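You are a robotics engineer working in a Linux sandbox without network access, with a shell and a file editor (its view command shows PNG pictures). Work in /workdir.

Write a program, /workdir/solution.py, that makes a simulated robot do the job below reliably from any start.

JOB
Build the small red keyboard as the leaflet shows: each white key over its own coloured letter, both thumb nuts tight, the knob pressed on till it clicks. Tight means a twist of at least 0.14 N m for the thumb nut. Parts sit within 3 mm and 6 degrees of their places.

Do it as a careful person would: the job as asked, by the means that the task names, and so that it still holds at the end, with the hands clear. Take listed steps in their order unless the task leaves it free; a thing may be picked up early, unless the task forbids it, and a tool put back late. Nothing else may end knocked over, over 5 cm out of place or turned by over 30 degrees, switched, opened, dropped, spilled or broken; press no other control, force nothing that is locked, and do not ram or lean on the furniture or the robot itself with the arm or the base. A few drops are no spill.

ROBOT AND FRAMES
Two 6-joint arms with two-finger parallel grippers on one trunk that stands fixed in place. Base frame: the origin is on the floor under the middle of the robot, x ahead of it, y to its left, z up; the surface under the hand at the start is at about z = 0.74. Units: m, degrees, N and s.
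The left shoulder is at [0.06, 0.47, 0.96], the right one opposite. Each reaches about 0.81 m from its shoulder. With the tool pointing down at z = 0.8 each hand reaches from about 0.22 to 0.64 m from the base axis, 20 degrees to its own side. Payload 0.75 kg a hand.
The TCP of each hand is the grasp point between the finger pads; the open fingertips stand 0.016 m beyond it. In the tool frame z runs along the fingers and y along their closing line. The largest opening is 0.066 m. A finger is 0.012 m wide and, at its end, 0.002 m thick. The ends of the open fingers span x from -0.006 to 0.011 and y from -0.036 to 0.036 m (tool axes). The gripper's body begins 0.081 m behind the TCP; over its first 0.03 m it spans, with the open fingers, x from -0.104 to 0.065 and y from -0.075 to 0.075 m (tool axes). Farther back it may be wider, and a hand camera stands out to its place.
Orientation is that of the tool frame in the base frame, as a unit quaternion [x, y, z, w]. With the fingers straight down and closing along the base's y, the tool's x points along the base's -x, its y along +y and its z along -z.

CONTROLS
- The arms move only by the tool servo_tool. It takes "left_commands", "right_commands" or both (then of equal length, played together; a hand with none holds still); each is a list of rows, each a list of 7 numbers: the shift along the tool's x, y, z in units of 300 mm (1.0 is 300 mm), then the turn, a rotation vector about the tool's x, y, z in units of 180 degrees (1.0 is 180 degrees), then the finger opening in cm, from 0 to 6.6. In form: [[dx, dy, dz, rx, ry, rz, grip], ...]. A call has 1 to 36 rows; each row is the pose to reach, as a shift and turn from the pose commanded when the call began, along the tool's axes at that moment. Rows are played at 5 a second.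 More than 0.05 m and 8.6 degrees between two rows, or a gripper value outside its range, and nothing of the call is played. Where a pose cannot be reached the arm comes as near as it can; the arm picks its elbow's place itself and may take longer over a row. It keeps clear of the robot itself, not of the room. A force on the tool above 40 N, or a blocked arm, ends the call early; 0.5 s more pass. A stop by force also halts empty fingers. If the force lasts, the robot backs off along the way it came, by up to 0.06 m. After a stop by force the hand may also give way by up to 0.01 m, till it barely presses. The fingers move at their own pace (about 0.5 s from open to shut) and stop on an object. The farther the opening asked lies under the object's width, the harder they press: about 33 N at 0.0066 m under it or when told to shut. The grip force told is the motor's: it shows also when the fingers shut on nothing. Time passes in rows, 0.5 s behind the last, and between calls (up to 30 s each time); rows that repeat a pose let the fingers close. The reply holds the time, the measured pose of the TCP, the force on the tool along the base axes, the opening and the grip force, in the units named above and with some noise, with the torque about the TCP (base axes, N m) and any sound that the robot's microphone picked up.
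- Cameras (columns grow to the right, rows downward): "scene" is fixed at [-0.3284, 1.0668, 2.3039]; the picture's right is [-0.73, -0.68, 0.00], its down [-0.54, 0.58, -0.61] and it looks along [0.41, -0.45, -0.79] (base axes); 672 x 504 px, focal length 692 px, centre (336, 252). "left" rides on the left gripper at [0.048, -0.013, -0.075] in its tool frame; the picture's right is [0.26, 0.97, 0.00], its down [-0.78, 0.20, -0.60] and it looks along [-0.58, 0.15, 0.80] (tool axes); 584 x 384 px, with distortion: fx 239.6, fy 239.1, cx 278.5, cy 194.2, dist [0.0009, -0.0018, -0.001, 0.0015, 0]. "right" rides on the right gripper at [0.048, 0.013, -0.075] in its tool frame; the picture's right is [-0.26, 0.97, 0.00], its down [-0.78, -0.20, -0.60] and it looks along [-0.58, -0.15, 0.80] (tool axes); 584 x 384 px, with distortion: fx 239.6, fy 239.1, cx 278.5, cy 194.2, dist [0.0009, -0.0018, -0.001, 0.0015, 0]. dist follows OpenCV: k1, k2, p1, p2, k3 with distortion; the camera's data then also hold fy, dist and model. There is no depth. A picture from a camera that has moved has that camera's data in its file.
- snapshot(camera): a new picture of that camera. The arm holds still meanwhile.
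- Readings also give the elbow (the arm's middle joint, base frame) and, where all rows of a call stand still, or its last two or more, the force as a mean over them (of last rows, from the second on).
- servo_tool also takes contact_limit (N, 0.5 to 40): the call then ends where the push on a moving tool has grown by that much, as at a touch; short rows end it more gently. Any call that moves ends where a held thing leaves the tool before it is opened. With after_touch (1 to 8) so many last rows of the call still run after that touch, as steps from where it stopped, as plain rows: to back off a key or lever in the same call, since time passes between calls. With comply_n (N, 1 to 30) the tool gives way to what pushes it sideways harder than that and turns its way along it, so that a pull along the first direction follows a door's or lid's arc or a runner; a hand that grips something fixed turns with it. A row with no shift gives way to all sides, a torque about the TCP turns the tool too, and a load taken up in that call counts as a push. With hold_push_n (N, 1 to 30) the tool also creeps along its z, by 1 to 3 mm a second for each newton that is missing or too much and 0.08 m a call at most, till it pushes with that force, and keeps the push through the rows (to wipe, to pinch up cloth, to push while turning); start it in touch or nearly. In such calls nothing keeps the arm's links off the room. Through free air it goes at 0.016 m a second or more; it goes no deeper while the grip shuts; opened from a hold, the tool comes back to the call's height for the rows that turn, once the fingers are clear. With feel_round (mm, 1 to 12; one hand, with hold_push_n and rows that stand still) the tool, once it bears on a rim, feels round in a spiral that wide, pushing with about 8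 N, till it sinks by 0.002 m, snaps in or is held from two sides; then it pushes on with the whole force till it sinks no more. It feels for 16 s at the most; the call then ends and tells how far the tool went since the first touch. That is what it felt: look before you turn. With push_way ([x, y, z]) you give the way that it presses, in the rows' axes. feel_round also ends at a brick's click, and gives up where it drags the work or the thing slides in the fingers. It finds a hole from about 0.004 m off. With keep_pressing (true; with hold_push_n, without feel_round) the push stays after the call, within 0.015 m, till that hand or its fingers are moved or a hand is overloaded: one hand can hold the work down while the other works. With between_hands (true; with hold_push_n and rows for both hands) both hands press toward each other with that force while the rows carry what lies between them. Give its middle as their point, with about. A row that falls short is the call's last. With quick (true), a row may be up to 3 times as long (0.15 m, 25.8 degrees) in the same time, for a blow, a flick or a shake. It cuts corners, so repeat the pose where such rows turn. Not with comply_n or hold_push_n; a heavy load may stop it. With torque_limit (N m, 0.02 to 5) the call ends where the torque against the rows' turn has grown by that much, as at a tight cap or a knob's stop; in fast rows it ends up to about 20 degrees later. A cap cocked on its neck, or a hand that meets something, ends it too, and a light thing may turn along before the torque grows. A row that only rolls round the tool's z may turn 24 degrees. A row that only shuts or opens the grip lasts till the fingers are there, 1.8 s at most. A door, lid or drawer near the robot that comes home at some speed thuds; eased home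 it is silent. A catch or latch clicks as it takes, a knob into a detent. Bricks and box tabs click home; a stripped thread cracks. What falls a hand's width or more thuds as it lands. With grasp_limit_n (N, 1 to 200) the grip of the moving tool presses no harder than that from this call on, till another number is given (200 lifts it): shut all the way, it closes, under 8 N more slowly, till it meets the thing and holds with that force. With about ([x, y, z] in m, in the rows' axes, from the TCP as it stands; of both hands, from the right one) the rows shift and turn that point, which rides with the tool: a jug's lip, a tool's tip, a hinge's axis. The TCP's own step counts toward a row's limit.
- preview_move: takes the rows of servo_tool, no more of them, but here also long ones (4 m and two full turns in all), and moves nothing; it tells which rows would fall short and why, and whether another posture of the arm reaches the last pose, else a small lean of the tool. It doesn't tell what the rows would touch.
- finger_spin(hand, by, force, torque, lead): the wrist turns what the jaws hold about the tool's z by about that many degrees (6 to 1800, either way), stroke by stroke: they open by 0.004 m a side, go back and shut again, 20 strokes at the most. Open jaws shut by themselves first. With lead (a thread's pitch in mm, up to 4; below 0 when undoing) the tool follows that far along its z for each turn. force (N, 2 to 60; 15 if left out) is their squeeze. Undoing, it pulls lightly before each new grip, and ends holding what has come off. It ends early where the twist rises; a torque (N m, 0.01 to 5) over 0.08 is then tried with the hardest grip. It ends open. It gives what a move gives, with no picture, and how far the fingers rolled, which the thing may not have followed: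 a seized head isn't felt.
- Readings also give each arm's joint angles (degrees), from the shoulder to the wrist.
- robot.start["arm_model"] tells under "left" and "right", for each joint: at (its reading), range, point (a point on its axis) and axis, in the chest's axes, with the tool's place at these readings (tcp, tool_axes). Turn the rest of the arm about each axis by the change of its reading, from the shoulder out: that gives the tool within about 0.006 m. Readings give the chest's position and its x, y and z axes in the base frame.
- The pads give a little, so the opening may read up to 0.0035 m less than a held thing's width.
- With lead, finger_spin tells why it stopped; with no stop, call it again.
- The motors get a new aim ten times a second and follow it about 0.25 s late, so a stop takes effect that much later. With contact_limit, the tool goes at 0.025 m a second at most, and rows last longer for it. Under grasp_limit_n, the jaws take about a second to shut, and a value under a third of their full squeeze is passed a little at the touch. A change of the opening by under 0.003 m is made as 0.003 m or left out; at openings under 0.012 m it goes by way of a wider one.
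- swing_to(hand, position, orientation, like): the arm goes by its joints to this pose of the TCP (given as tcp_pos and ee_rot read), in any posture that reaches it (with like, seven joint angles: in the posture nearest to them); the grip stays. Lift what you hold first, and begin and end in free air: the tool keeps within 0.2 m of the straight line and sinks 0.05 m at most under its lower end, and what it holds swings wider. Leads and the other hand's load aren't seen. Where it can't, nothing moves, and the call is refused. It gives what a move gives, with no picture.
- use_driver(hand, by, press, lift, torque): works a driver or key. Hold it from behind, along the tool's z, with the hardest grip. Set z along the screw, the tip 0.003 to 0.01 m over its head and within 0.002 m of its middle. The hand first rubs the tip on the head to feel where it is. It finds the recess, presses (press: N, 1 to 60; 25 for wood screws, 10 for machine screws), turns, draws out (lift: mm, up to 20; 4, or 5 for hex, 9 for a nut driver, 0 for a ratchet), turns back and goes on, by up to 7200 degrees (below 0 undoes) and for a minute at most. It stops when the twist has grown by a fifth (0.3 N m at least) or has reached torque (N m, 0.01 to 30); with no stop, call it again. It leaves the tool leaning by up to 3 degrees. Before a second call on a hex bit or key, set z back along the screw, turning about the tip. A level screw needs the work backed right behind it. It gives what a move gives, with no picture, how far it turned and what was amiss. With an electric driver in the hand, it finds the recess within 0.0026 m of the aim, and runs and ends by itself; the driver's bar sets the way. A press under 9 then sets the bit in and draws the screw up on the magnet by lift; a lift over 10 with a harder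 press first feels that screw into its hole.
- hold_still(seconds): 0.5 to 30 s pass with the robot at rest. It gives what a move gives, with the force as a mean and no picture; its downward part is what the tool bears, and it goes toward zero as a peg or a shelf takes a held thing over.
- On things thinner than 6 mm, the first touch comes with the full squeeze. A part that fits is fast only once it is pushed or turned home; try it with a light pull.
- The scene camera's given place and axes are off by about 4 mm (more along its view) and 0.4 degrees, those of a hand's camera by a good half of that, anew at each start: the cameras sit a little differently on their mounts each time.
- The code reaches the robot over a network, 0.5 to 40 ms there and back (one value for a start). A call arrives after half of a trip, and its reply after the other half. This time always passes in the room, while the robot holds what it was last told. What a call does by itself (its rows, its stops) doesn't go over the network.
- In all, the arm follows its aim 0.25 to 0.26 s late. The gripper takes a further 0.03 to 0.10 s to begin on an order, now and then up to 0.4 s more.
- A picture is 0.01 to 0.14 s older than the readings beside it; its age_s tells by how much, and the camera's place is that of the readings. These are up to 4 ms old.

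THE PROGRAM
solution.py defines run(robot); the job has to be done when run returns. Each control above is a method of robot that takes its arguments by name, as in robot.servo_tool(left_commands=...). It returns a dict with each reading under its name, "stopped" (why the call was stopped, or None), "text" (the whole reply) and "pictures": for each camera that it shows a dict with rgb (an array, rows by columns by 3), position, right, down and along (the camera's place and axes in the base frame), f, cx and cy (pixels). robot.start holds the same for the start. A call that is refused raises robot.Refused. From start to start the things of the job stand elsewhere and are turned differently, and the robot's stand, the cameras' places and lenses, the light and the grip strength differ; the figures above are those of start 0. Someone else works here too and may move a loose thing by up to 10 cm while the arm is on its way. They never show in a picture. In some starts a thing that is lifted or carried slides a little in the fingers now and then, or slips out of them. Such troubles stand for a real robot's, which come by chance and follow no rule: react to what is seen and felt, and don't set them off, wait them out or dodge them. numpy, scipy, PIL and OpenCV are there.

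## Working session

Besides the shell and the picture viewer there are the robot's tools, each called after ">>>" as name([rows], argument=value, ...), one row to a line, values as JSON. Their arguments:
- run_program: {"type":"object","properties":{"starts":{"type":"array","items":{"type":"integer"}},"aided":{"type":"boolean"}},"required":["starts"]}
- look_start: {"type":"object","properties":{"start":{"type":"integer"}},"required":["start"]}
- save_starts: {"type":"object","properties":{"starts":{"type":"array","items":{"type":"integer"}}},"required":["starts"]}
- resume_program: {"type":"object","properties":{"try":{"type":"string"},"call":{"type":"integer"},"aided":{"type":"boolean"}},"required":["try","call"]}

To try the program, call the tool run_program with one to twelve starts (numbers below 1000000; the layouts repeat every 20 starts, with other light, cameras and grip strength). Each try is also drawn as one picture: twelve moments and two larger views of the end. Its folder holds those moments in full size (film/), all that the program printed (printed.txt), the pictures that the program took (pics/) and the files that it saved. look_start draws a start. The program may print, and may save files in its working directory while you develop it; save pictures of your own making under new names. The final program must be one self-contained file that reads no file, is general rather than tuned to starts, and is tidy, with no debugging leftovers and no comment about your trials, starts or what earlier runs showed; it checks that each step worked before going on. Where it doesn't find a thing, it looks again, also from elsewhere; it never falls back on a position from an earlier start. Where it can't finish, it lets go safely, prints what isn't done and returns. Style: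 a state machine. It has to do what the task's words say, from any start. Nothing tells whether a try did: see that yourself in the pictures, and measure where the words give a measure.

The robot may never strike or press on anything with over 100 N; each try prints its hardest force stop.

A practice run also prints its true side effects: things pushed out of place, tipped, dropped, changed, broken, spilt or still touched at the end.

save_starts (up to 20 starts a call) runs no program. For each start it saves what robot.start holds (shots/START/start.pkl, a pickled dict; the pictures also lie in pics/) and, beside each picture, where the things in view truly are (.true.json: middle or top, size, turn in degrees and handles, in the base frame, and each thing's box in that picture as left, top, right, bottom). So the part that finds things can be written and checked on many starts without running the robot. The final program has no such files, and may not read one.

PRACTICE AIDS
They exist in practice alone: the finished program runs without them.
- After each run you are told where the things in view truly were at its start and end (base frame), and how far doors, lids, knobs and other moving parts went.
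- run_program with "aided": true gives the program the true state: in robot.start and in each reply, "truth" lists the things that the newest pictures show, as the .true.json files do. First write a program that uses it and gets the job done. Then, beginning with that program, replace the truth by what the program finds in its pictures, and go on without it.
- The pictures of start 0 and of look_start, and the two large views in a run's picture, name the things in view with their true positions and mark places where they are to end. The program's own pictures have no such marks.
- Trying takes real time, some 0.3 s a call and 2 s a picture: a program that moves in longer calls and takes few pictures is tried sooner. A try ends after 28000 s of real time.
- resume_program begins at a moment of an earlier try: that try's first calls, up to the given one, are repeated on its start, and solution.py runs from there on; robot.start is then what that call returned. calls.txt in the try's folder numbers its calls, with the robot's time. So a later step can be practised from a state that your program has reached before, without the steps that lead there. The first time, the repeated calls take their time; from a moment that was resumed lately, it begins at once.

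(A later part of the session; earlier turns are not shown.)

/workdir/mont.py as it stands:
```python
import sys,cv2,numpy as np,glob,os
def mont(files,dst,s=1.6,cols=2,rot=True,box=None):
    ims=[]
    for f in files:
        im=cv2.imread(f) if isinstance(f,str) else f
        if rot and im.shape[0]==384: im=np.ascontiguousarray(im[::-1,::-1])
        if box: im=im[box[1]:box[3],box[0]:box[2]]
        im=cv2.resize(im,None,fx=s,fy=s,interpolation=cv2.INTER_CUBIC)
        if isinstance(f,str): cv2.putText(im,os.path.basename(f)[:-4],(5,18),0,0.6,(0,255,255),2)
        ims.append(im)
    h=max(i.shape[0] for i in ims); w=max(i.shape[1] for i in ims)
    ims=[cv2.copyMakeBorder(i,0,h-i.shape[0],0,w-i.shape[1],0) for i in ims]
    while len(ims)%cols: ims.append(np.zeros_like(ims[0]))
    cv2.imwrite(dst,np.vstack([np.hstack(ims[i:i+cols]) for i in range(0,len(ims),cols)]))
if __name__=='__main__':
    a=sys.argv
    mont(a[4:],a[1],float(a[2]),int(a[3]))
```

View /workdir/v/a.png

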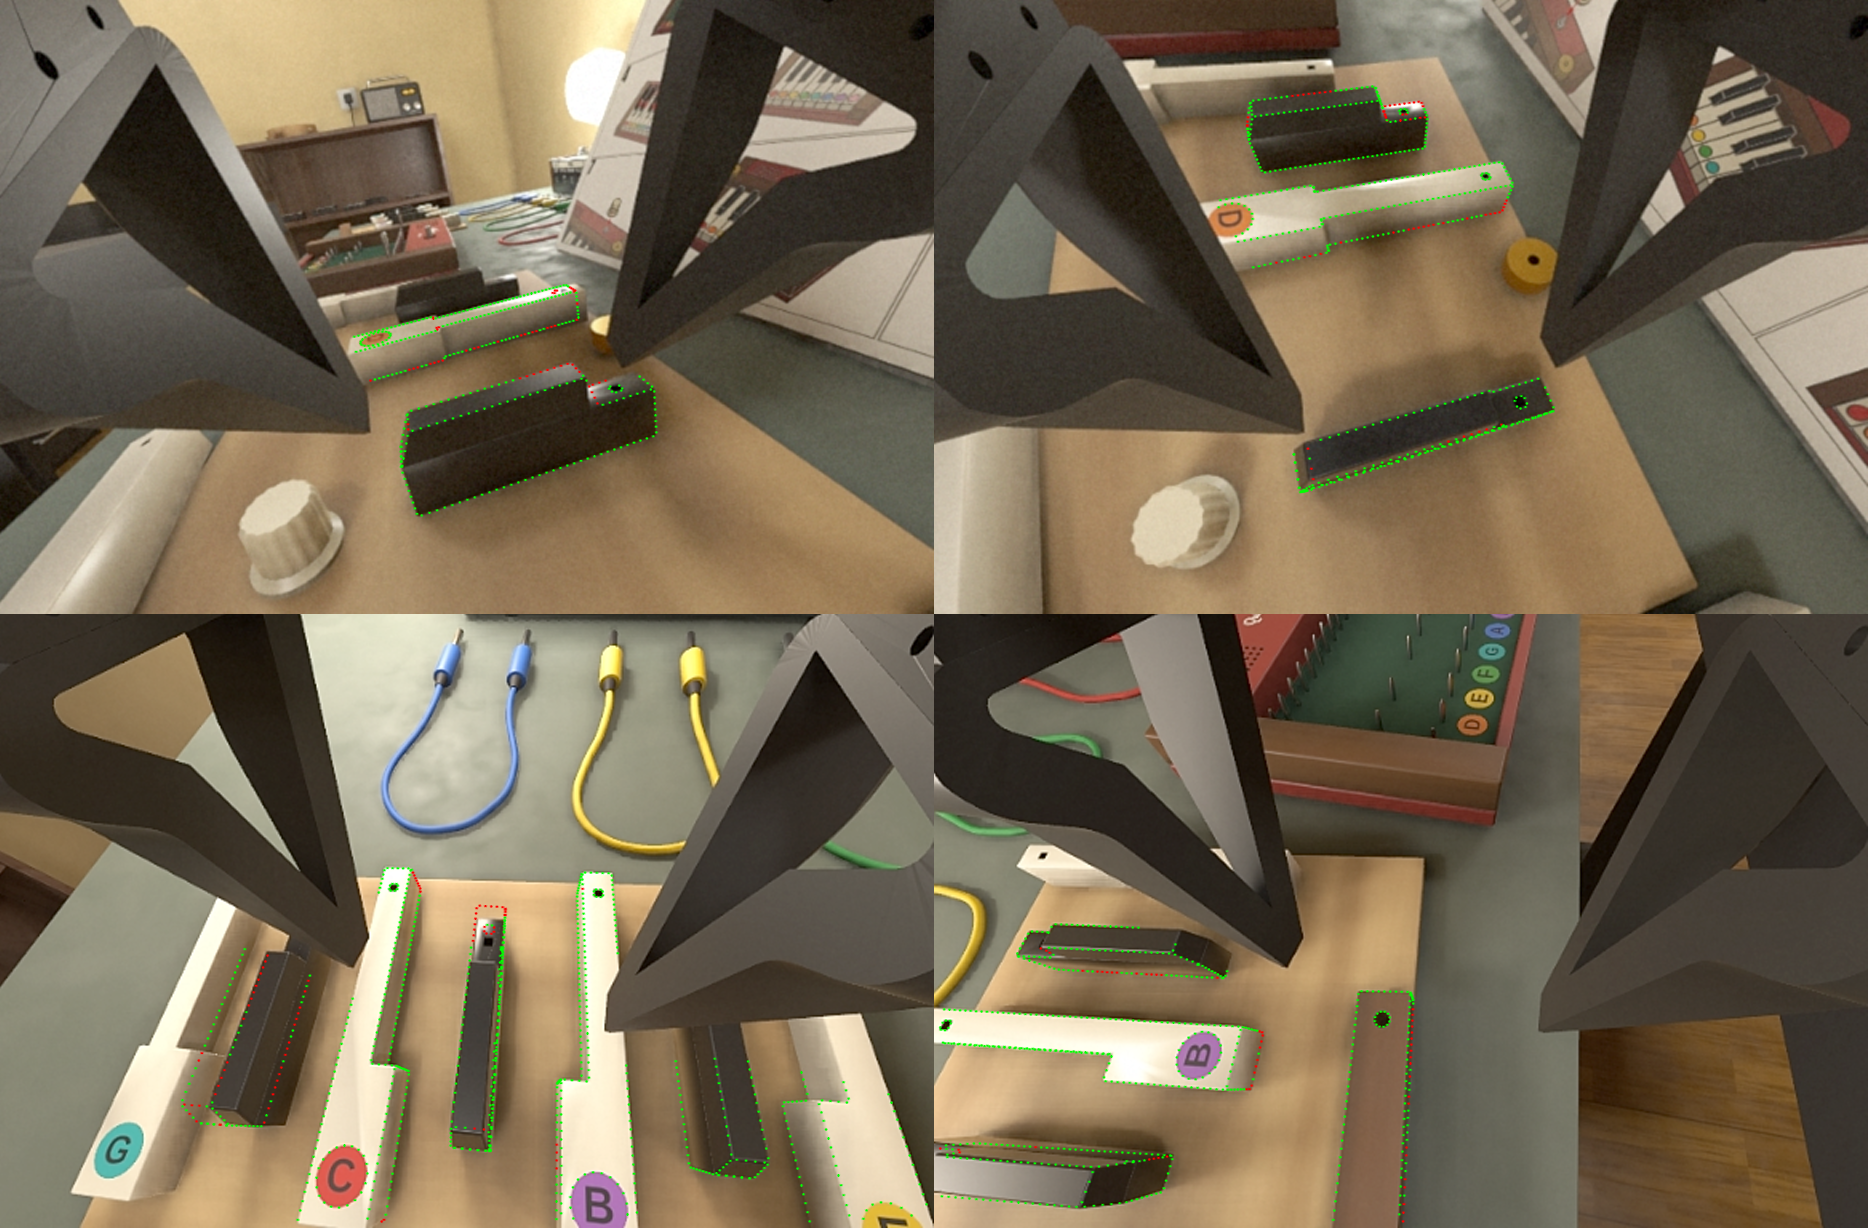

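```bash
cd /workdir; ls; ls src; wc -l src/*; cat src/10_geometry.py; cat dev.py
```

```text
arm0.py
ba.py
base0.py
cal0.py
casefit.pkl
dev.py
fing0.py
frame.pkl
keyfit.pkl
kin0.py
lib.py
mont.py
o2.py
o3.py
ortho.py
pics
runs
sfm.py
sfm_obs.pkl
sfm_res.pkl
shots
solution.py
src
start0
t_case.py
t_keys.py
up.py
v
10_geometry.py
20_shapes.py
40_vision.py
   83 src/10_geometry.py
  119 src/20_shapes.py
  160 src/40_vision.py
  362 total
import cv2
import numpy as np
from scipy import ndimage
from scipy.optimize import least_squares
from scipy.spatial import ConvexHull
from scipy.spatial.transform import Rotation

# ---------------------------------------------------------------------------
# Geometry. Lengths are in mm; a pose is a 4 x 4 matrix.
# ---------------------------------------------------------------------------

X, Y, Z = np.eye(3)


def unit(v):
    return v / np.maximum(np.linalg.norm(v, axis=-1, keepdims=True), 1e-12)


def rotation(vector):
    return cv2.Rodrigues(np.asarray(vector, float))[0]


def rotation_vector(matrix):
    return Rotation.from_matrix(matrix[:3, :3]).as_rotvec()


def pose(turned=np.eye(3), at=(0, 0, 0)):
    result = np.eye(4)
    result[:3, :3], result[:3, 3] = turned[:3, :3], at
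    return result


def shift(x=0.0, y=0.0, z=0.0):
    return pose(at=(x, y, z))


def turn(axis, degrees):
    return pose(rotation(np.asarray(axis) * np.radians(degrees)))


def inverse(T):
    return pose(T[:3, :3].T, -T[:3, :3].T @ T[:3, 3])


def apply(T, points):
    return np.asarray(points, float) @ T[:3, :3].T + T[:3, 3]


def from_twist(twist):
    return pose(rotation(twist[3:]), twist[:3])


def to_twist(T):
    return np.r_[T[:3, 3], rotation_vector(T)]


def degrees_between(a, b):
    return np.degrees(np.arccos(np.clip(unit(a) @ unit(b), -1, 1)))


def heading(v):
    return np.degrees(np.arctan2(v[1], v[0]))


def wrapped(degrees):
    return (degrees + 180) % 360 - 180


def apart(A, B):
    """Distance and angle between two poses."""
    twist = to_twist(inverse(A) @ B)
    return np.linalg.norm(twist[:3]), np.degrees(np.linalg.norm(twist[3:]))


def between(A, B, share):
    return A @ from_twist(share * to_twist(inverse(A) @ B))


def stiffness(mm, degrees):
    """Information matrix of a pose known to within these deviations along and about its axes."""
    return np.diag(1 / np.r_[np.broadcast_to(mm, 3), np.radians(np.broadcast_to(degrees, 3))] ** 2)


import glob,pickle,sys,time,json
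_src=''.join(open(f).read() for f in sorted(glob.glob('/workdir/src/[0-9]*.py')))
open('/workdir/lib.py','w').write(_src)
from lib import *
np.set_printoptions(precision=2, suppress=True, linewidth=170)
from mont import mont
def read_camera(p): return pose(Rotation.from_matrix(np.array([p['right'],p['down'],p['along']]).T).as_matrix(),np.array(p['position'])*1000)
def read_tool(r,side): return pose(Rotation.from_quat(r[side+'_ee_rot']).as_matrix(),np.array(r[side+'_tcp_pos'])*1000)
def mm(T): T=T.copy(); T[:3,3]*=1000; return T
def tw(T): t=to_twist(T); return np.r_[t[:3],np.degrees(t[3:])]
def draw(pic,things,others=(),s=2,gamma=0.75,box=None,label=None):
    im=cv2.resize(((np.clip(pic.rgb[...,::-1],0,255)/255)**gamma*255).astype('u1'),None,fx=s,fy=s,interpolation=cv2.INTER_CUBIC)
    for i,(b,T) in enumerate(things):
        e=Edges(pic,b,T,list(things[:i])+list(things[i+1:])+list(others),3)
        if not len(e.points): continue
        m,sure=e.misses(T,0.8)
        for p,su in zip(e.pixels,sure):
            cv2.circle(im,tuple(int(round(x*16)) for x in (p+.5)*s-.5),int(8*s**.5),(0,255,0) if su>0.5 else (0,0,255),-1,cv2.LINE_AA,4)
    if pic.size[1]==384: im=np.ascontiguousarray(im[::-1,::-1])
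    if box: im=np.ascontiguousarray(im[int(box[1]*s):int(box[3]*s),int(box[0]*s):int(box[2]*s)])
    if label is not None: cv2.putText(im,str(label),(5,20),0,0.6,(0,255,255),2)
    return im
def sheet(ims,name='v/a.png',cols=2): mont(ims,'/workdir/'+name,1,cols,rot=False)
def param_fit(make,par,items,iters=8,sig=2.0,verbose=True):
    """items: dicts with pics, T, prior, others, key. make(par,key)->Body. Joint fit of par and poses."""
    par=dict(par); names=list(par); p0=np.array([par[n] for n in names]); keys={it['key'] for it in items}
    for k in range(iters):
        B={key:make(par,key) for key in keys}; dB={}
        for key in keys:
            d=[]
            for n in names:
                b=make({**par,n:par[n]+1e-4},key)
                d.append((b.points-B[key].points)/1e-4 if b.points.shape==B[key].points.shape else 0*B[key].points)
            dB[key]=np.array(d)
        H=np.eye(len(names))/sig**2; g=-(np.array([par[n] for n in names])-p0)/sig**2; sp=max(0.8,2.0*0.7**k); back=[]; sc=[]
        for it in items:
            it.setdefault('anchor',it['T']); A=np.zeros((6+len(names),)*2); b=np.zeros(6+len(names)); fo=ex=1e-9
            for pic in it['pics']:
                e=Edges(pic,B[it['key']],it['T'],it.get('others',()),np.ceil(2*sp+1))
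                if not len(e.points): continue
                m,su=e.misses(it['T'],sp); J=e.jacobian(it['T']); J=np.c_[J,np.einsum('nj,pnj->np',J[:,:3],dB[it['key']][:,e.index])]
                w=e.weight*su/0.7**2; A+=J.T@(J*w[:,None]); b+=J.T@(w*m); fo+=e.weight@su; ex+=e.weight.sum()
            A[:6,:6]+=it['prior']; b[:6]-=it['prior']@to_twist(inverse(it['anchor'])@it['T']); Ai=np.linalg.inv(A[:6,:6])
            H+=A[6:,6:]-A[6:,:6]@Ai@A[:6,6:]; g+=b[6:]-A[6:,:6]@Ai@b[:6]; back.append((Ai,A[:6,6:],b[:6])); it['score']=fo/ex
        d=np.linalg.solve(H,g)*1.3
        for n,x in zip(names,d): par[n]+=x
        for it,(Ai,A,b) in zip(items,back): it['T']=it['T']@from_twist(Ai@(b-A@d))
    sd=np.sqrt(np.diag(np.linalg.inv(H)))
    if verbose: print(' '.join('%s=%.2f(%.2f)'%(n,par[n],s) for n,s in zip(names,sd))); print('scores',np.array([it['score'] for it in items]))
    return par
def finger_blocks(gap,m=2.5):
    out=[]
    for sg in (1,-1):
        y=lambda a,b:sorted((sg*(gap/2+a),sg*(gap/2+b)))
        out.append(Piece(rectangle(-17-m,25+m,*y(2,27+m),-58),rectangle(3-m,12+m,*y(-m,2+m),16+m),'finger',edges=None))
        out.append(Piece(rectangle(-17-m,34,*y(3.5,27+m),-58),rectangle(0,31,*y(1.5,27+m),-38),'finger',edges=None))
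        out.append(Piece(rectangle(-20,25,*y(4,27+m),-90),rectangle(-17-m,25,*y(4,27+m),-58),'finger',edges=None))
    return Body(out)
```

```bash
cd /workdir; cat src/20_shapes.py; cat src/40_vision.py
```

```text
# ---------------------------------------------------------------------------
# Shapes: bodies made of convex pieces, with points along their edges.
# ---------------------------------------------------------------------------

PAINTS = {
    'table': (85, 85, 68), 'board': (150, 110, 65), 'finger': (45, 42, 40), 'hole': (20, 16, 12), 'ivory': (205, 190, 165),
    'ebony': (35, 31, 27), 'walnut': (105, 66, 42), 'lacquer': (135, 40, 30), 'felt': (42, 62, 42),
    'brass': (135, 90, 18), 'steel': (110, 95, 80),
    'C': (170, 40, 36), 'D': (205, 100, 36), 'E': (220, 170, 45), 'F': (75, 140, 55),
    'G': (45, 140, 125), 'A': (55, 85, 150), 'B': (125, 65, 135), "C'": (205, 115, 125),
}
PAINT_INDEX = {name: i for i, name in enumerate(PAINTS)}
PAINT_COLOURS = np.array(list(PAINTS.values()), float)
EDGE_SPACING = 2.5


class Piece:
    """A convex solid between two rings of corners, both counter-clockwise seen from the upper one."""

    def __init__(self, lower, upper, paint, round_=False, edges='all'):
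        self.lower, self.upper = np.asarray(lower, float), np.asarray(upper, float)
        self.paint, self.round, self.edges = paint, round_, edges
        self.corners = np.vstack([self.lower, self.upper])
        planes = ConvexHull(self.corners).equations
        self.planes = planes[np.unique(planes.round(4) + 0.0, axis=0, return_index=True)[1]]
        self.middle = self.corners.mean(0)
        self.radius = np.linalg.norm(self.corners - self.middle, axis=1).max()

    def moved(self, T):
        return Piece(apply(T, self.lower), apply(T, self.upper), self.paint, self.round, self.edges)

    def edge_points(self):
        """Rows of point, direction, the normals of both faces, whether it shows only as outline, length."""
        if self.edges is None:
            return []
        low, up = self.lower, self.upper
        next_low, next_up = np.roll(low, -1, 0), np.roll(up, -1, 0)
        sides = unit(np.cross(next_up - low, up - next_low))
        top, bottom = unit(np.cross(up, next_up).sum(0)), -unit(np.cross(low, next_low).sum(0))
        lines = []
        for i, side in enumerate(sides):
            lines.append((up[i], next_up[i], top, side if self.edges == 'all' else top, False))
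            if self.edges == 'all':
                lines += [(low[i], next_low[i], bottom, side, False), (low[i], up[i], sides[i - 1], side, self.round)]
        rows = []
        for a, b, one, other, outline in lines:
            length = np.linalg.norm(b - a)
            count = int(length / EDGE_SPACING + 0.73) or 1
            rows += [np.r_[a + (b - a) * (k + 0.5) / count, (b - a) / length, one, other, outline, length / count]
                     for k in range(count)]
        return rows


def rectangle(x0, x1, y0, y1, z):
    return [(x0, y0, z), (x1, y0, z), (x1, y1, z), (x0, y1, z)]


def circle(x, y, z, radius, sides):
    angles = np.arange(sides) * 2 * np.pi / sides
    radius = radius / np.cos(np.pi / sides)
    return np.c_[x + radius * np.cos(angles), y + radius * np.sin(angles), np.full(sides, z)]


def box(x0, x1, y0, y1, z0, z1, paint, edges='all'):
    return Piece(rectangle(x0, x1, y0, y1, z0), rectangle(x0, x1, y0, y1, z1), paint, edges=edges)


def cone(x, y, z0, z1, r0, r1, paint, sides=24):
    return Piece(circle(x, y, z0, r0, sides), circle(x, y, z1, r1, sides), paint, round_=True)


def spot(x, y, z, radius, paint, sides=20):
    """A flat round mark on a level face."""
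    return Piece(circle(x, y, z - 0.1, radius, sides), circle(x, y, z + 0.03, radius, sides), paint, edges='top')


def square_spot(x, y, z, half, paint):
    return box(x - half, x + half, y - half, y + half, z - 0.1, z + 0.03, paint, edges='top')


class Body:
    def __init__(self, pieces):
        self.pieces = list(pieces)
        rows = np.array([row for piece in self.pieces for row in piece.edge_points()]).reshape(-1, 14)
        self.points, self.directions = rows[:, 0:3], rows[:, 3:6]
        self.normals = rows[:, 6:12].reshape(-1, 2, 3)
        self.outline, self.lengths = rows[:, 12] > 0, rows[:, 13]
        self.corners = np.vstack([piece.corners for piece in self.pieces])
        self.middles = np.array([piece.middle for piece in self.pieces])
        self.radii = np.array([piece.radius for piece in self.pieces])

    def depth_inside(self, points):
        """How deep points (in the body's frame) lie in it; negative outside."""
        return np.max([-(points @ p.planes[:, :3].T + p.planes[:, 3]).max(1) for p in self.pieces], axis=0)


def cast(origin, rays, scene):
    """Follow unit rays into a list of (body, pose). Gives distance, paint, normal and the body's index."""
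    distance, paint = np.full(len(rays), np.inf), np.zeros(len(rays), int)
    normal, owner = np.zeros((len(rays), 3)), np.full(len(rays), -1)
    for index, (body, T) in enumerate(scene):
        start, ways = apply(inverse(T), origin), rays @ T[:3, :3]
        offsets = body.middles - start
        near = (offsets ** 2).sum(1)[:, None] - (offsets @ ways.T) ** 2 < body.radii[:, None] ** 2
        for piece, chosen in zip(body.pieces, near):
            chosen = np.flatnonzero(chosen)
            if not len(chosen):
                continue
            slope = ways[chosen] @ piece.planes[:, :3].T + 1e-12
            reach = -(piece.planes[:, :3] @ start + piece.planes[:, 3]) / slope
            entering = np.where(slope < 0, reach, -np.inf)
            face, entry = entering.argmax(1), entering.max(1)
            hit = (entry > 0) & (entry < np.where(slope > 0, reach, np.inf).min(1)) & (entry < distance[chosen])
            chosen = chosen[hit]
            distance[chosen], paint[chosen], owner[chosen] = entry[hit], PAINT_INDEX[piece.paint], index
            normal[chosen] = piece.planes[face[hit], :3] @ T[:3, :3].T
    return distance, paint, normal, owner


# ---------------------------------------------------------------------------
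# Vision: a body's pose is fitted to the edges that a picture shows.
# ---------------------------------------------------------------------------

OPPONENT = np.array([[0.33, 0.33, 0.33], [0.7, -0.7, 0.0], [0.4, 0.4, -0.8]])
PROFILE_STEP = 0.5


def tone(rgb):
    """Log brightness, redness and yellowness; their differences depend little on light and colour cast."""
    return np.log(np.maximum(rgb, 0) + 12.0) @ OPPONENT.T


class Picture:
    """A picture with its camera's pose and the things that hide a part of it."""

    def __init__(self, data, camera, hidden=()):
        self.rgb = np.asarray(data['rgb'], np.float32)
        self.size = np.array(self.rgb.shape[1::-1])
        self.focal = np.array([data['f'], data.get('fy', data['f'])], float)
        self.centre = np.array([data['cx'], data['cy']], float)
        self.distortion = np.array(data.get('dist', np.zeros(5)), float)
        self.camera, self.hidden = camera, list(hidden)

    @property
    def eye(self):
        return self.camera[:3, 3]

    def bent(self, flat):
        k1, k2, p1, p2, k3 = self.distortion
        x, y = np.clip(flat[..., 0], -2, 2), np.clip(flat[..., 1], -2, 2)
        r2 = x * x + y * y
        radial = r2 * (k1 + r2 * (k2 + r2 * k3))
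        return np.stack([x * radial + 2 * p1 * x * y + p2 * (r2 + 2 * x * x),
                         y * radial + 2 * p2 * x * y + p1 * (r2 + 2 * y * y)], -1)

    def project(self, points):
        local = (points - self.eye) @ self.camera[:3, :3]
        flat = local[..., :2] / np.maximum(local[..., 2:], 1e-3)
        return (flat + self.bent(flat)) * self.focal + self.centre

    def rays(self, pixels):
        flat = (pixels - self.centre) / self.focal
        flat = flat - self.bent(flat)
        return unit(np.concatenate([flat, np.ones_like(flat[..., :1])], -1) @ self.camera[:3, :3].T)

    def inside(self, pixels, margin=3):
        return ((pixels > margin) & (pixels < self.size - 1 - margin)).all(-1)

    def colours(self, pixels, image=None):
        """Colours at a two-dimensional array of pixels."""
        return cv2.remap(self.rgb if image is None else image, pixels.astype(np.float32), None,
                         cv2.INTER_CUBIC, borderMode=cv2.BORDER_REPLICATE)


class Edges:
    """The points on a body's edges that should show in a picture, and the edges seen near each of them."""

    def __init__(self, picture, body, T, others, reach):
        self.picture = picture
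        self.choose(body, T, others)
        if len(self.points):
            self.search(reach)

    def choose(self, body, T, others):
        picture = self.picture
        points = apply(T, body.points)
        sight = points - picture.eye
        facing = np.einsum('nkj,nj->nk', body.normals @ T[:3, :3].T, sight) < 0
        pixels = picture.project(points)
        along = (picture.project(points + 0.1 * body.directions @ T[:3, :3].T) - pixels) / 0.1
        index = np.flatnonzero(np.where(body.outline, facing.sum(1) == 1, facing.any(1)) & picture.inside(pixels))
        across = unit(along[index])[:, ::-1] * (1, -1)
        probes = pixels[index, None] + np.array([0, -1.3, 1.3, -4, 4])[:, None] * across[:, None]
        hits = cast(picture.eye, picture.rays(probes).reshape(-1, 3), [(body, T)] + list(others) + picture.hidden)
        distance, paint, normal, owner = (a.reshape(len(index), 5, *a.shape[1:]) for a in hits)
        own_distance = np.linalg.norm(sight[index], axis=1)
        covered = (owner > 0) & (distance < own_distance[:, None] - 3)
        same_paint = paint[:, 1] == paint[:, 2]
        folded = (normal[:, 1] * normal[:, 2]).sum(1) < 0.9
        keep = ((distance[:, 0] > own_distance - 1) & ~covered.any(1) & (~same_paint | folded)
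                & (owner[:, 1:3] == 0).any(1))
        self.index = index[keep]
        self.points, self.pixels, self.across = body.points[self.index], pixels[self.index], across[keep]
        self.paints = paint[keep, 1:3]
        spacing = np.linalg.norm(along[self.index], axis=1) * body.lengths[self.index]
        self.weight = np.minimum(1, spacing / 4) * np.where(same_paint[keep], 0.25, 1.0)

    def search(self, reach):
        steps = np.arange(-reach - 2, reach + 2.1, PROFILE_STEP)
        line = self.pixels[:, None] + steps[:, None] * self.across[:, None]
        beside = self.across[:, None, ::-1] * (1, -1)
        profile = np.mean([self.picture.colours(line + k * beside) for k in (-1, 0, 1)], axis=0)
        slope = ndimage.gaussian_filter1d(profile, 1.4, axis=1, order=1, mode='nearest') / PROFILE_STEP
        size = np.linalg.norm(slope, axis=2)
        change = (slope / (ndimage.gaussian_filter1d(profile, 3, axis=1) + 20)) @ OPPONENT.T
        likeness = 0
        for ground in ('table', 'board'):
            contrast = np.diff(tone(PAINT_COLOURS[np.where(self.paints, self.paints, PAINT_INDEX[ground])]), axis=1)
            agreement = np.clip(0.4 + (unit(change) * unit(contrast)).sum(2), 0.05, 1)
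            likeness = np.maximum(likeness, np.where(np.linalg.norm(contrast, axis=2) > 0.3, agreement, 0.7))
        strength = (change ** 2).sum(2)
        strength = likeness * strength / (strength + 0.035 ** 2)
        before, here, after = size[:, :-2], size[:, 1:-1], size[:, 2:]
        peak = (here > before) & (here >= after) & (np.abs(steps[1:-1]) <= reach)
        peak &= here > 0.4 * ndimage.maximum_filter1d(size, 11, axis=1)[:, 1:-1]
        strength = np.where(peak & self.picture.inside(line[:, 1:-1], 1), strength[:, 1:-1], 0)
        place = steps[1:-1] + PROFILE_STEP * np.clip(0.5 * (before - after) / (before + after - 2 * here - 1e-9), -1, 1)
        best = np.argsort(-strength, axis=1)[:, :4]
        self.places, self.strengths = np.take_along_axis(place, best, 1), np.take_along_axis(strength, best, 1)

    def misses(self, T, spread):
        """For each point: how far off the likely edge lies (pixels), and how sure that edge is."""
        moved = ((self.picture.project(apply(T, self.points)) - self.pixels) * self.across).sum(1)
        off = self.places - moved[:, None]
        chance = self.strengths * np.exp(-0.5 * (off / spread) ** 2)
        total = chance.sum(1)
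        return (chance * off).sum(1) / (total + 1e-12), total / (total + 0.15)

    def jacobian(self, T):
        """Pixels across each edge for a twist of the body in its own frame."""
        to_camera = inverse(self.picture.camera) @ T
        local = apply(to_camera, self.points)
        scaled = self.across * self.picture.focal / local[:, 2:]
        gradient = np.c_[scaled, -(scaled * local[:, :2]).sum(1) / local[:, 2]] @ to_camera[:3, :3]
        return np.c_[gradient, np.cross(self.points, gradient)]


class Fit:
    """A fitted pose; score is the share of the expected edges that were found, extent their amount."""

    def __init__(self, T, information=np.zeros((6, 6)), score=0.0, extent=0.0):
        self.pose, self.information, self.score, self.extent = T, information, score, extent


def fit(pictures, body, guess, prior, others=(), reach=8, anchor=None):
    """Fit a body's pose from a guess within reach pixels. prior is the information on its lying at anchor."""
    T, anchor = guess, guess if anchor is None else anchor
    spread = reach / 2
    while True:
        last = spread < 1.2
        views = [Edges(picture, body, T, others, np.ceil(2 * spread + 1)) for picture in pictures]
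        views = [view for view in views if len(view.points)]
        if not views:
            return Fit(guess)
        for _ in range(6):
            information, pull, found = np.zeros((6, 6)), np.zeros(6), 0.0
            for view in views:
                miss, sure = view.misses(T, spread)
                J, weight = view.jacobian(T), view.weight * sure / (0.5 + 0.5 * spread) ** 2
                information += J.T @ (J * weight[:, None])
                pull += J.T @ (weight * miss)
                found += view.weight @ sure
            T = T @ from_twist(np.linalg.solve(information + prior, pull - prior @ to_twist(inverse(anchor) @ T)))
            spread = max(0.8, spread * 0.9)
        if last:
            extent = sum(view.weight.sum() for view in views)
            return Fit(T, information, found / extent, extent)
```

```bash
cd /workdir; cat kin0.py arm0.py solution.py; cat mont.py up.py
```

```text
import numpy as np, cv2, pickle, time
from scipy.spatial.transform import Rotation as Rot
np.set_printoptions(precision=4, suppress=True, linewidth=170)
DOWN = np.diag([-1., 1., -1.])
def Rz(a): return Rot.from_euler('z', a, degrees=True).as_matrix()
def Ry(a): return Rot.from_euler('y', a, degrees=True).as_matrix()
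def Rx(a): return Rot.from_euler('x', a, degrees=True).as_matrix()
def pose(R=np.eye(3), p=(0,0,0)):
    T=np.eye(4); T[:3,:3]=R; T[:3,3]=p; return T
def inv(T): return pose(T[:3,:3].T, -T[:3,:3].T@T[:3,3])
def rod(w): return cv2.Rodrigues(np.asarray(w,float))[0]
def rvec(R): return Rot.from_matrix(R).as_rotvec()
USED=[0,1,3,4,5,6]
class Chain:
    def __init__(s, start, side):
        m=start['arm_model'][side]; c=np.array(start['chest position'])
        s.q0=np.radians(np.array(m['at'])[USED]); s.pt=np.array(m['point'])[USED]+c
        ax=np.array(m['axis'])[USED]; s.ax=ax/np.linalg.norm(ax,axis=1)[:,None]
        s.lim=np.radians(np.array(m['range'])[USED])
        s.T0=pose(Rot.from_matrix(np.array(m['tool_axes']).T).as_matrix(), np.array(m['tcp'])+c)
    def fk(s,q,jac=False):
        T=np.eye(4); A=[];P=[]
        for a,p,d in zip(s.ax,s.pt,q-s.q0):
            A.append(T[:3,:3]@a); P.append(T[:3,:3]@p+T[:3,3])
            R=rod(a*d); T=T@pose(R,p-R@p)
        T=T@s.T0
        if not jac: return T
        A=np.array(A);P=np.array(P)
        return T,np.vstack([np.cross(A,T[:3,3]-P).T,A.T])
    def ik(s,T,q):
        q=np.array(q,float)
        for i in range(60):
            F,J=s.fk(q,True)
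            e=np.r_[T[:3,3]-F[:3,3],rvec(T[:3,:3]@F[:3,:3].T)]
            if np.abs(e).max()<1e-7: return q
            d=np.linalg.solve(J.T@J+1e-7*np.eye(6),J.T@e); q+=d*min(1,0.3/np.abs(d).max())
        return None
def readT(r,side): return pose(Rot.from_quat(r[side+'_ee_rot']).as_matrix(), r[side+'_tcp_pos'])
def readq(r,side): return np.radians(np.array(r[side+'_joint angles'])[USED])
LOG=[]
def save(): pickle.dump(LOG, open('log.pkl','wb'))
class Arm:
    def __init__(s, robot, side):
        s.robot, s.side = robot, side; s.ch=Chain(robot.start,side)
        s.r=robot.start; s.C=readT(s.r,side); s.grip=6.6
        if not LOG: LOG.append(dict(kind='start',r=robot.start))
    def go(s, T, grip=None, step=0.04, astep=7.5, hold=1, tag='', quiet=False, **kw):
        s.grip = s.grip if grip is None else grip
        wr=T[:3,3]-0.2*T[:3,2]
        if np.linalg.norm(wr-s.ch.pt[1])>0.597: print('skip unreachable',tag); return None
        D=inv(s.C)@T; d=D[:3,3]; w=np.degrees(rvec(D[:3,:3]))
        n = max(1, int(np.ceil(max(np.linalg.norm(d)/step, np.linalg.norm(w)/astep))))
        rows = [[float(x) for x in list(d*i/n/0.3) + list(w*i/n/180) + [s.grip]] for i in range(1, n+1)]
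        rows+=[rows[-1]]*hold
        r = s.robot.servo_tool(**{s.side+'_commands': rows}, **kw)
        s.C=T.copy(); s.r=r; M=readT(r,s.side)
        LOG.append(dict(kind='go',side=s.side,C=s.C.copy(),r=r,tag=tag,n=n,hold=hold))
        if not quiet or r['stopped']: print(tag, s.side, 'cmd', T[:3,3], 'err mm', (M-T)[:3,3]*1000, 'F', r[s.side+'_ft_force'], 'gap',r[s.side+'_finger_gap'], r['stopped'])
        return r
    def snap(s, tag='', cam=None):
        r = s.robot.snapshot(camera=cam or s.side)
        LOG.append(dict(kind='snap',side=cam or s.side,pic=r['pictures'][cam or s.side],r=s.r,tag=tag,truth=r.get('truth'),C=s.C.copy()))
        return r
import numpy as np, cv2, pickle, time
from scipy.spatial.transform import Rotation as Rot
np.set_printoptions(precision=4, suppress=True, linewidth=170)
DOWN = np.diag([-1., 1., -1.])
def Rz(a): return Rot.from_euler('z', a, degrees=True).as_matrix()
def Ry(a): return Rot.from_euler('y', a, degrees=True).as_matrix()
def Rx(a): return Rot.from_euler('x', a, degrees=True).as_matrix()
def pose(R=np.eye(3), p=(0,0,0)):
    T=np.eye(4); T[:3,:3]=R; T[:3,3]=p; return T
def inv(T): return pose(T[:3,:3].T, -T[:3,:3].T@T[:3,3])
def rod(w): return cv2.Rodrigues(np.asarray(w,float))[0]
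def rvec(R): return Rot.from_matrix(R).as_rotvec()
USED=[0,1,3,4,5,6]
class Chain:
    def __init__(s, start, side):
        m=start['arm_model'][side]; c=np.array(start['chest position'])
        s.q0=np.radians(np.array(m['at'])[USED]); s.pt=np.array(m['point'])[USED]+c
        ax=np.array(m['axis'])[USED]; s.ax=ax/np.linalg.norm(ax,axis=1)[:,None]
        s.lim=np.radians(np.array(m['range'])[USED])
        s.T0=pose(Rot.from_matrix(np.array(m['tool_axes']).T).as_matrix(), np.array(m['tcp'])+c)
    def fk(s,q,jac=False):
        T=np.eye(4); A=[];P=[]
        for a,p,d in zip(s.ax,s.pt,q-s.q0):
            A.append(T[:3,:3]@a); P.append(T[:3,:3]@p+T[:3,3])
            R=rod(a*d); T=T@pose(R,p-R@p)
        T=T@s.T0
        if not jac: return T
        A=np.array(A);P=np.array(P)
        return T,np.vstack([np.cross(A,T[:3,3]-P).T,A.T])
    def ik(s,T,q):
        q=np.array(q,float)
        for i in range(60):
            F,J=s.fk(q,True)
            e=np.r_[T[:3,3]-F[:3,3],rvec(T[:3,:3]@F[:3,:3].T)]
            if np.abs(e).max()<1e-7: return q
            d=np.linalg.solve(J.T@J+1e-7*np.eye(6),J.T@e); q+=d*min(1,0.3/np.abs(d).max())
        return None
def readT(r,side): return pose(Rot.from_quat(r[side+'_ee_rot']).as_matrix(), r[side+'_tcp_pos'])
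def readq(r,side): return np.radians(np.array(r[side+'_joint angles'])[USED])
LOG=[]
def save(): pickle.dump(LOG, open('log.pkl','wb'))
class Arm:
    def __init__(s, robot, side):
        s.robot, s.side = robot, side; s.ch=Chain(robot.start,side)
        s.r=robot.start; s.C=readT(s.r,side); s.grip=6.6
        if not LOG: LOG.append(dict(kind='start',r=robot.start))
    def go(s, T, grip=None, step=0.04, astep=7.5, hold=1, tag='', quiet=False, **kw):
        s.grip = s.grip if grip is None else grip
        wr=T[:3,3]-0.2*T[:3,2]
        if np.linalg.norm(wr-s.ch.pt[1])>0.597: print('skip unreachable',tag); return None
        D=inv(s.C)@T; d=D[:3,3]; w=np.degrees(rvec(D[:3,:3]))
        n = max(1, int(np.ceil(max(np.linalg.norm(d)/step, np.linalg.norm(w)/astep))))
        rows = [[float(x) for x in list(d*i/n/0.3) + list(w*i/n/180) + [s.grip]] for i in range(1, n+1)]
        rows+=[rows[-1]]*hold
        r = s.robot.servo_tool(**{s.side+'_commands': rows}, **kw)
        s.C=T.copy(); s.r=r; M=readT(r,s.side)
        LOG.append(dict(kind='go',side=s.side,C=s.C.copy(),r=r,tag=tag,n=n,hold=hold))
        if not quiet or r['stopped']: print(tag, s.side, 'cmd', T[:3,3], 'err mm', (M-T)[:3,3]*1000, 'F', r[s.side+'_ft_force'], 'gap',r[s.side+'_finger_gap'], r['stopped'])
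        return r
    def snap(s, tag='', cam=None):
        r = s.robot.snapshot(camera=cam or s.side)
        LOG.append(dict(kind='snap',side=cam or s.side,pic=r['pictures'][cam or s.side],r=s.r,tag=tag,truth=r.get('truth'),C=s.C.copy()))
        return r
def run(robot):
    A = {s:Arm(robot,s) for s in ('left','right')}
    def view(side,c,yaw,tilt,dist,zmin=0.81,tag=''):
        sg=1 if side=='left' else -1
        CAM=np.array([0.048,-0.013*sg,-0.075])
        R=Rz(yaw)@Ry(tilt)@DOWN
        ray=np.array([-0.30,0.12*sg,0.945])
        p=np.array(c)-R@ray*dist-R@CAM
        p[2]=max(p[2],zmin)
        if A[side].go(pose(R,p),hold=2,quiet=True,tag=tag): A[side].snap(tag)
    R=A['right']
    view('right',[0.42,-0.12,0.75],0,10,0.25,tag='board')
    k=[0.473,-0.269,0.75]
    view('right',k,-40,0,0.2,tag='side')
    view('right',k,-71,-25,0.16,tag='side')
    view('right',[0.445,-0.279,0.75],-71,-35,0.125,0.79,tag='side')
    view('right',[0.52,-0.253,0.75],-71,-35,0.125,0.79,tag='side')
    view('right',k,-40,0,0.2,tag='side')
    for yaw,tilt in [(0,10),(0,-20),(50,-30),(90,-35),(90,10)]:
        view('right',[0.446,-0.181,0.76],yaw,tilt,0.135,tag='black')
    for yaw,tilt in [(90,-30),(40,10),(0,-20)]:
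        view('right',[0.355,-0.19,0.755],yaw,tilt,0.13,tag='knob')
    for yaw,tilt in [(0,10),(60,-35),(30,-35)]:
        view('right',[0.323,-0.037,0.752],yaw,tilt,0.13,tag='nut')
    R.go(pose(DOWN,[0.35,-0.2,0.95]))
    for g in [6.6,5,3.5,2.2,1.2,0,6.6]:
        R.go(R.C,g,hold=4,quiet=True); R.snap('grip')
    L=A['left']
    for c,yaw,tilt,d in [([.38,.5,.75],0,10,.26),([.42,.42,.76],0,10,.15),([.42,.5,.76],0,10,.15),([.42,.59,.76],0,10,.15),([.42,.6,.76],-60,-20,.15),([.3,.62,.75],-90,-20,.14),([.3,.53,.75],-90,10,.2),([.3,.43,.75],-90,10,.13),([.3,.43,.75],0,10,.13),([.3,.43,.75],70,-25,.13),([.42,.38,.75],70,-25,.15)]:
        view('left',c,yaw,tilt,d,0.83,tag='lb')
    for yaw,tilt in [(0,-25),(-60,-35),(-120,-35)]:
        view('left',[0.444,0.128,0.785],yaw,tilt,0.115,0.815,tag='shaft')
    save()
import sys,cv2,numpy as np,glob,os
def mont(files,dst,s=1.6,cols=2,rot=True,box=None):
    ims=[]
    for f in files:
        im=cv2.imread(f) if isinstance(f,str) else f
        if rot and im.shape[0]==384: im=np.ascontiguousarray(im[::-1,::-1])
        if box: im=im[box[1]:box[3],box[0]:box[2]]
        im=cv2.resize(im,None,fx=s,fy=s,interpolation=cv2.INTER_CUBIC)
        if isinstance(f,str): cv2.putText(im,os.path.basename(f)[:-4],(5,18),0,0.6,(0,255,255),2)
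        ims.append(im)
    h=max(i.shape[0] for i in ims); w=max(i.shape[1] for i in ims)
    ims=[cv2.copyMakeBorder(i,0,h-i.shape[0],0,w-i.shape[1],0) for i in ims]
    while len(ims)%cols: ims.append(np.zeros_like(ims[0]))
    cv2.imwrite(dst,np.vstack([np.hstack(ims[i:i+cols]) for i in range(0,len(ims),cols)]))
if __name__=='__main__':
    a=sys.argv
    mont(a[4:],a[1],float(a[2]),int(a[3]))
import sys,cv2
def up(src,dst,s=3,box=None,rot=False):
    im=cv2.imread(src)
    if box: im=im[box[1]:box[3],box[0]:box[2]]
    im=cv2.resize(im,None,fx=s,fy=s,interpolation=cv2.INTER_CUBIC)
    if rot: im=im[::-1,::-1]
    cv2.imwrite(dst,im)
if __name__=='__main__':
    a=sys.argv
    up(a[1],a[2],float(a[3]),[int(x) for x in a[4].split(',')] if len(a)>4 and a[4]!='-' else None, len(a)>5)
```

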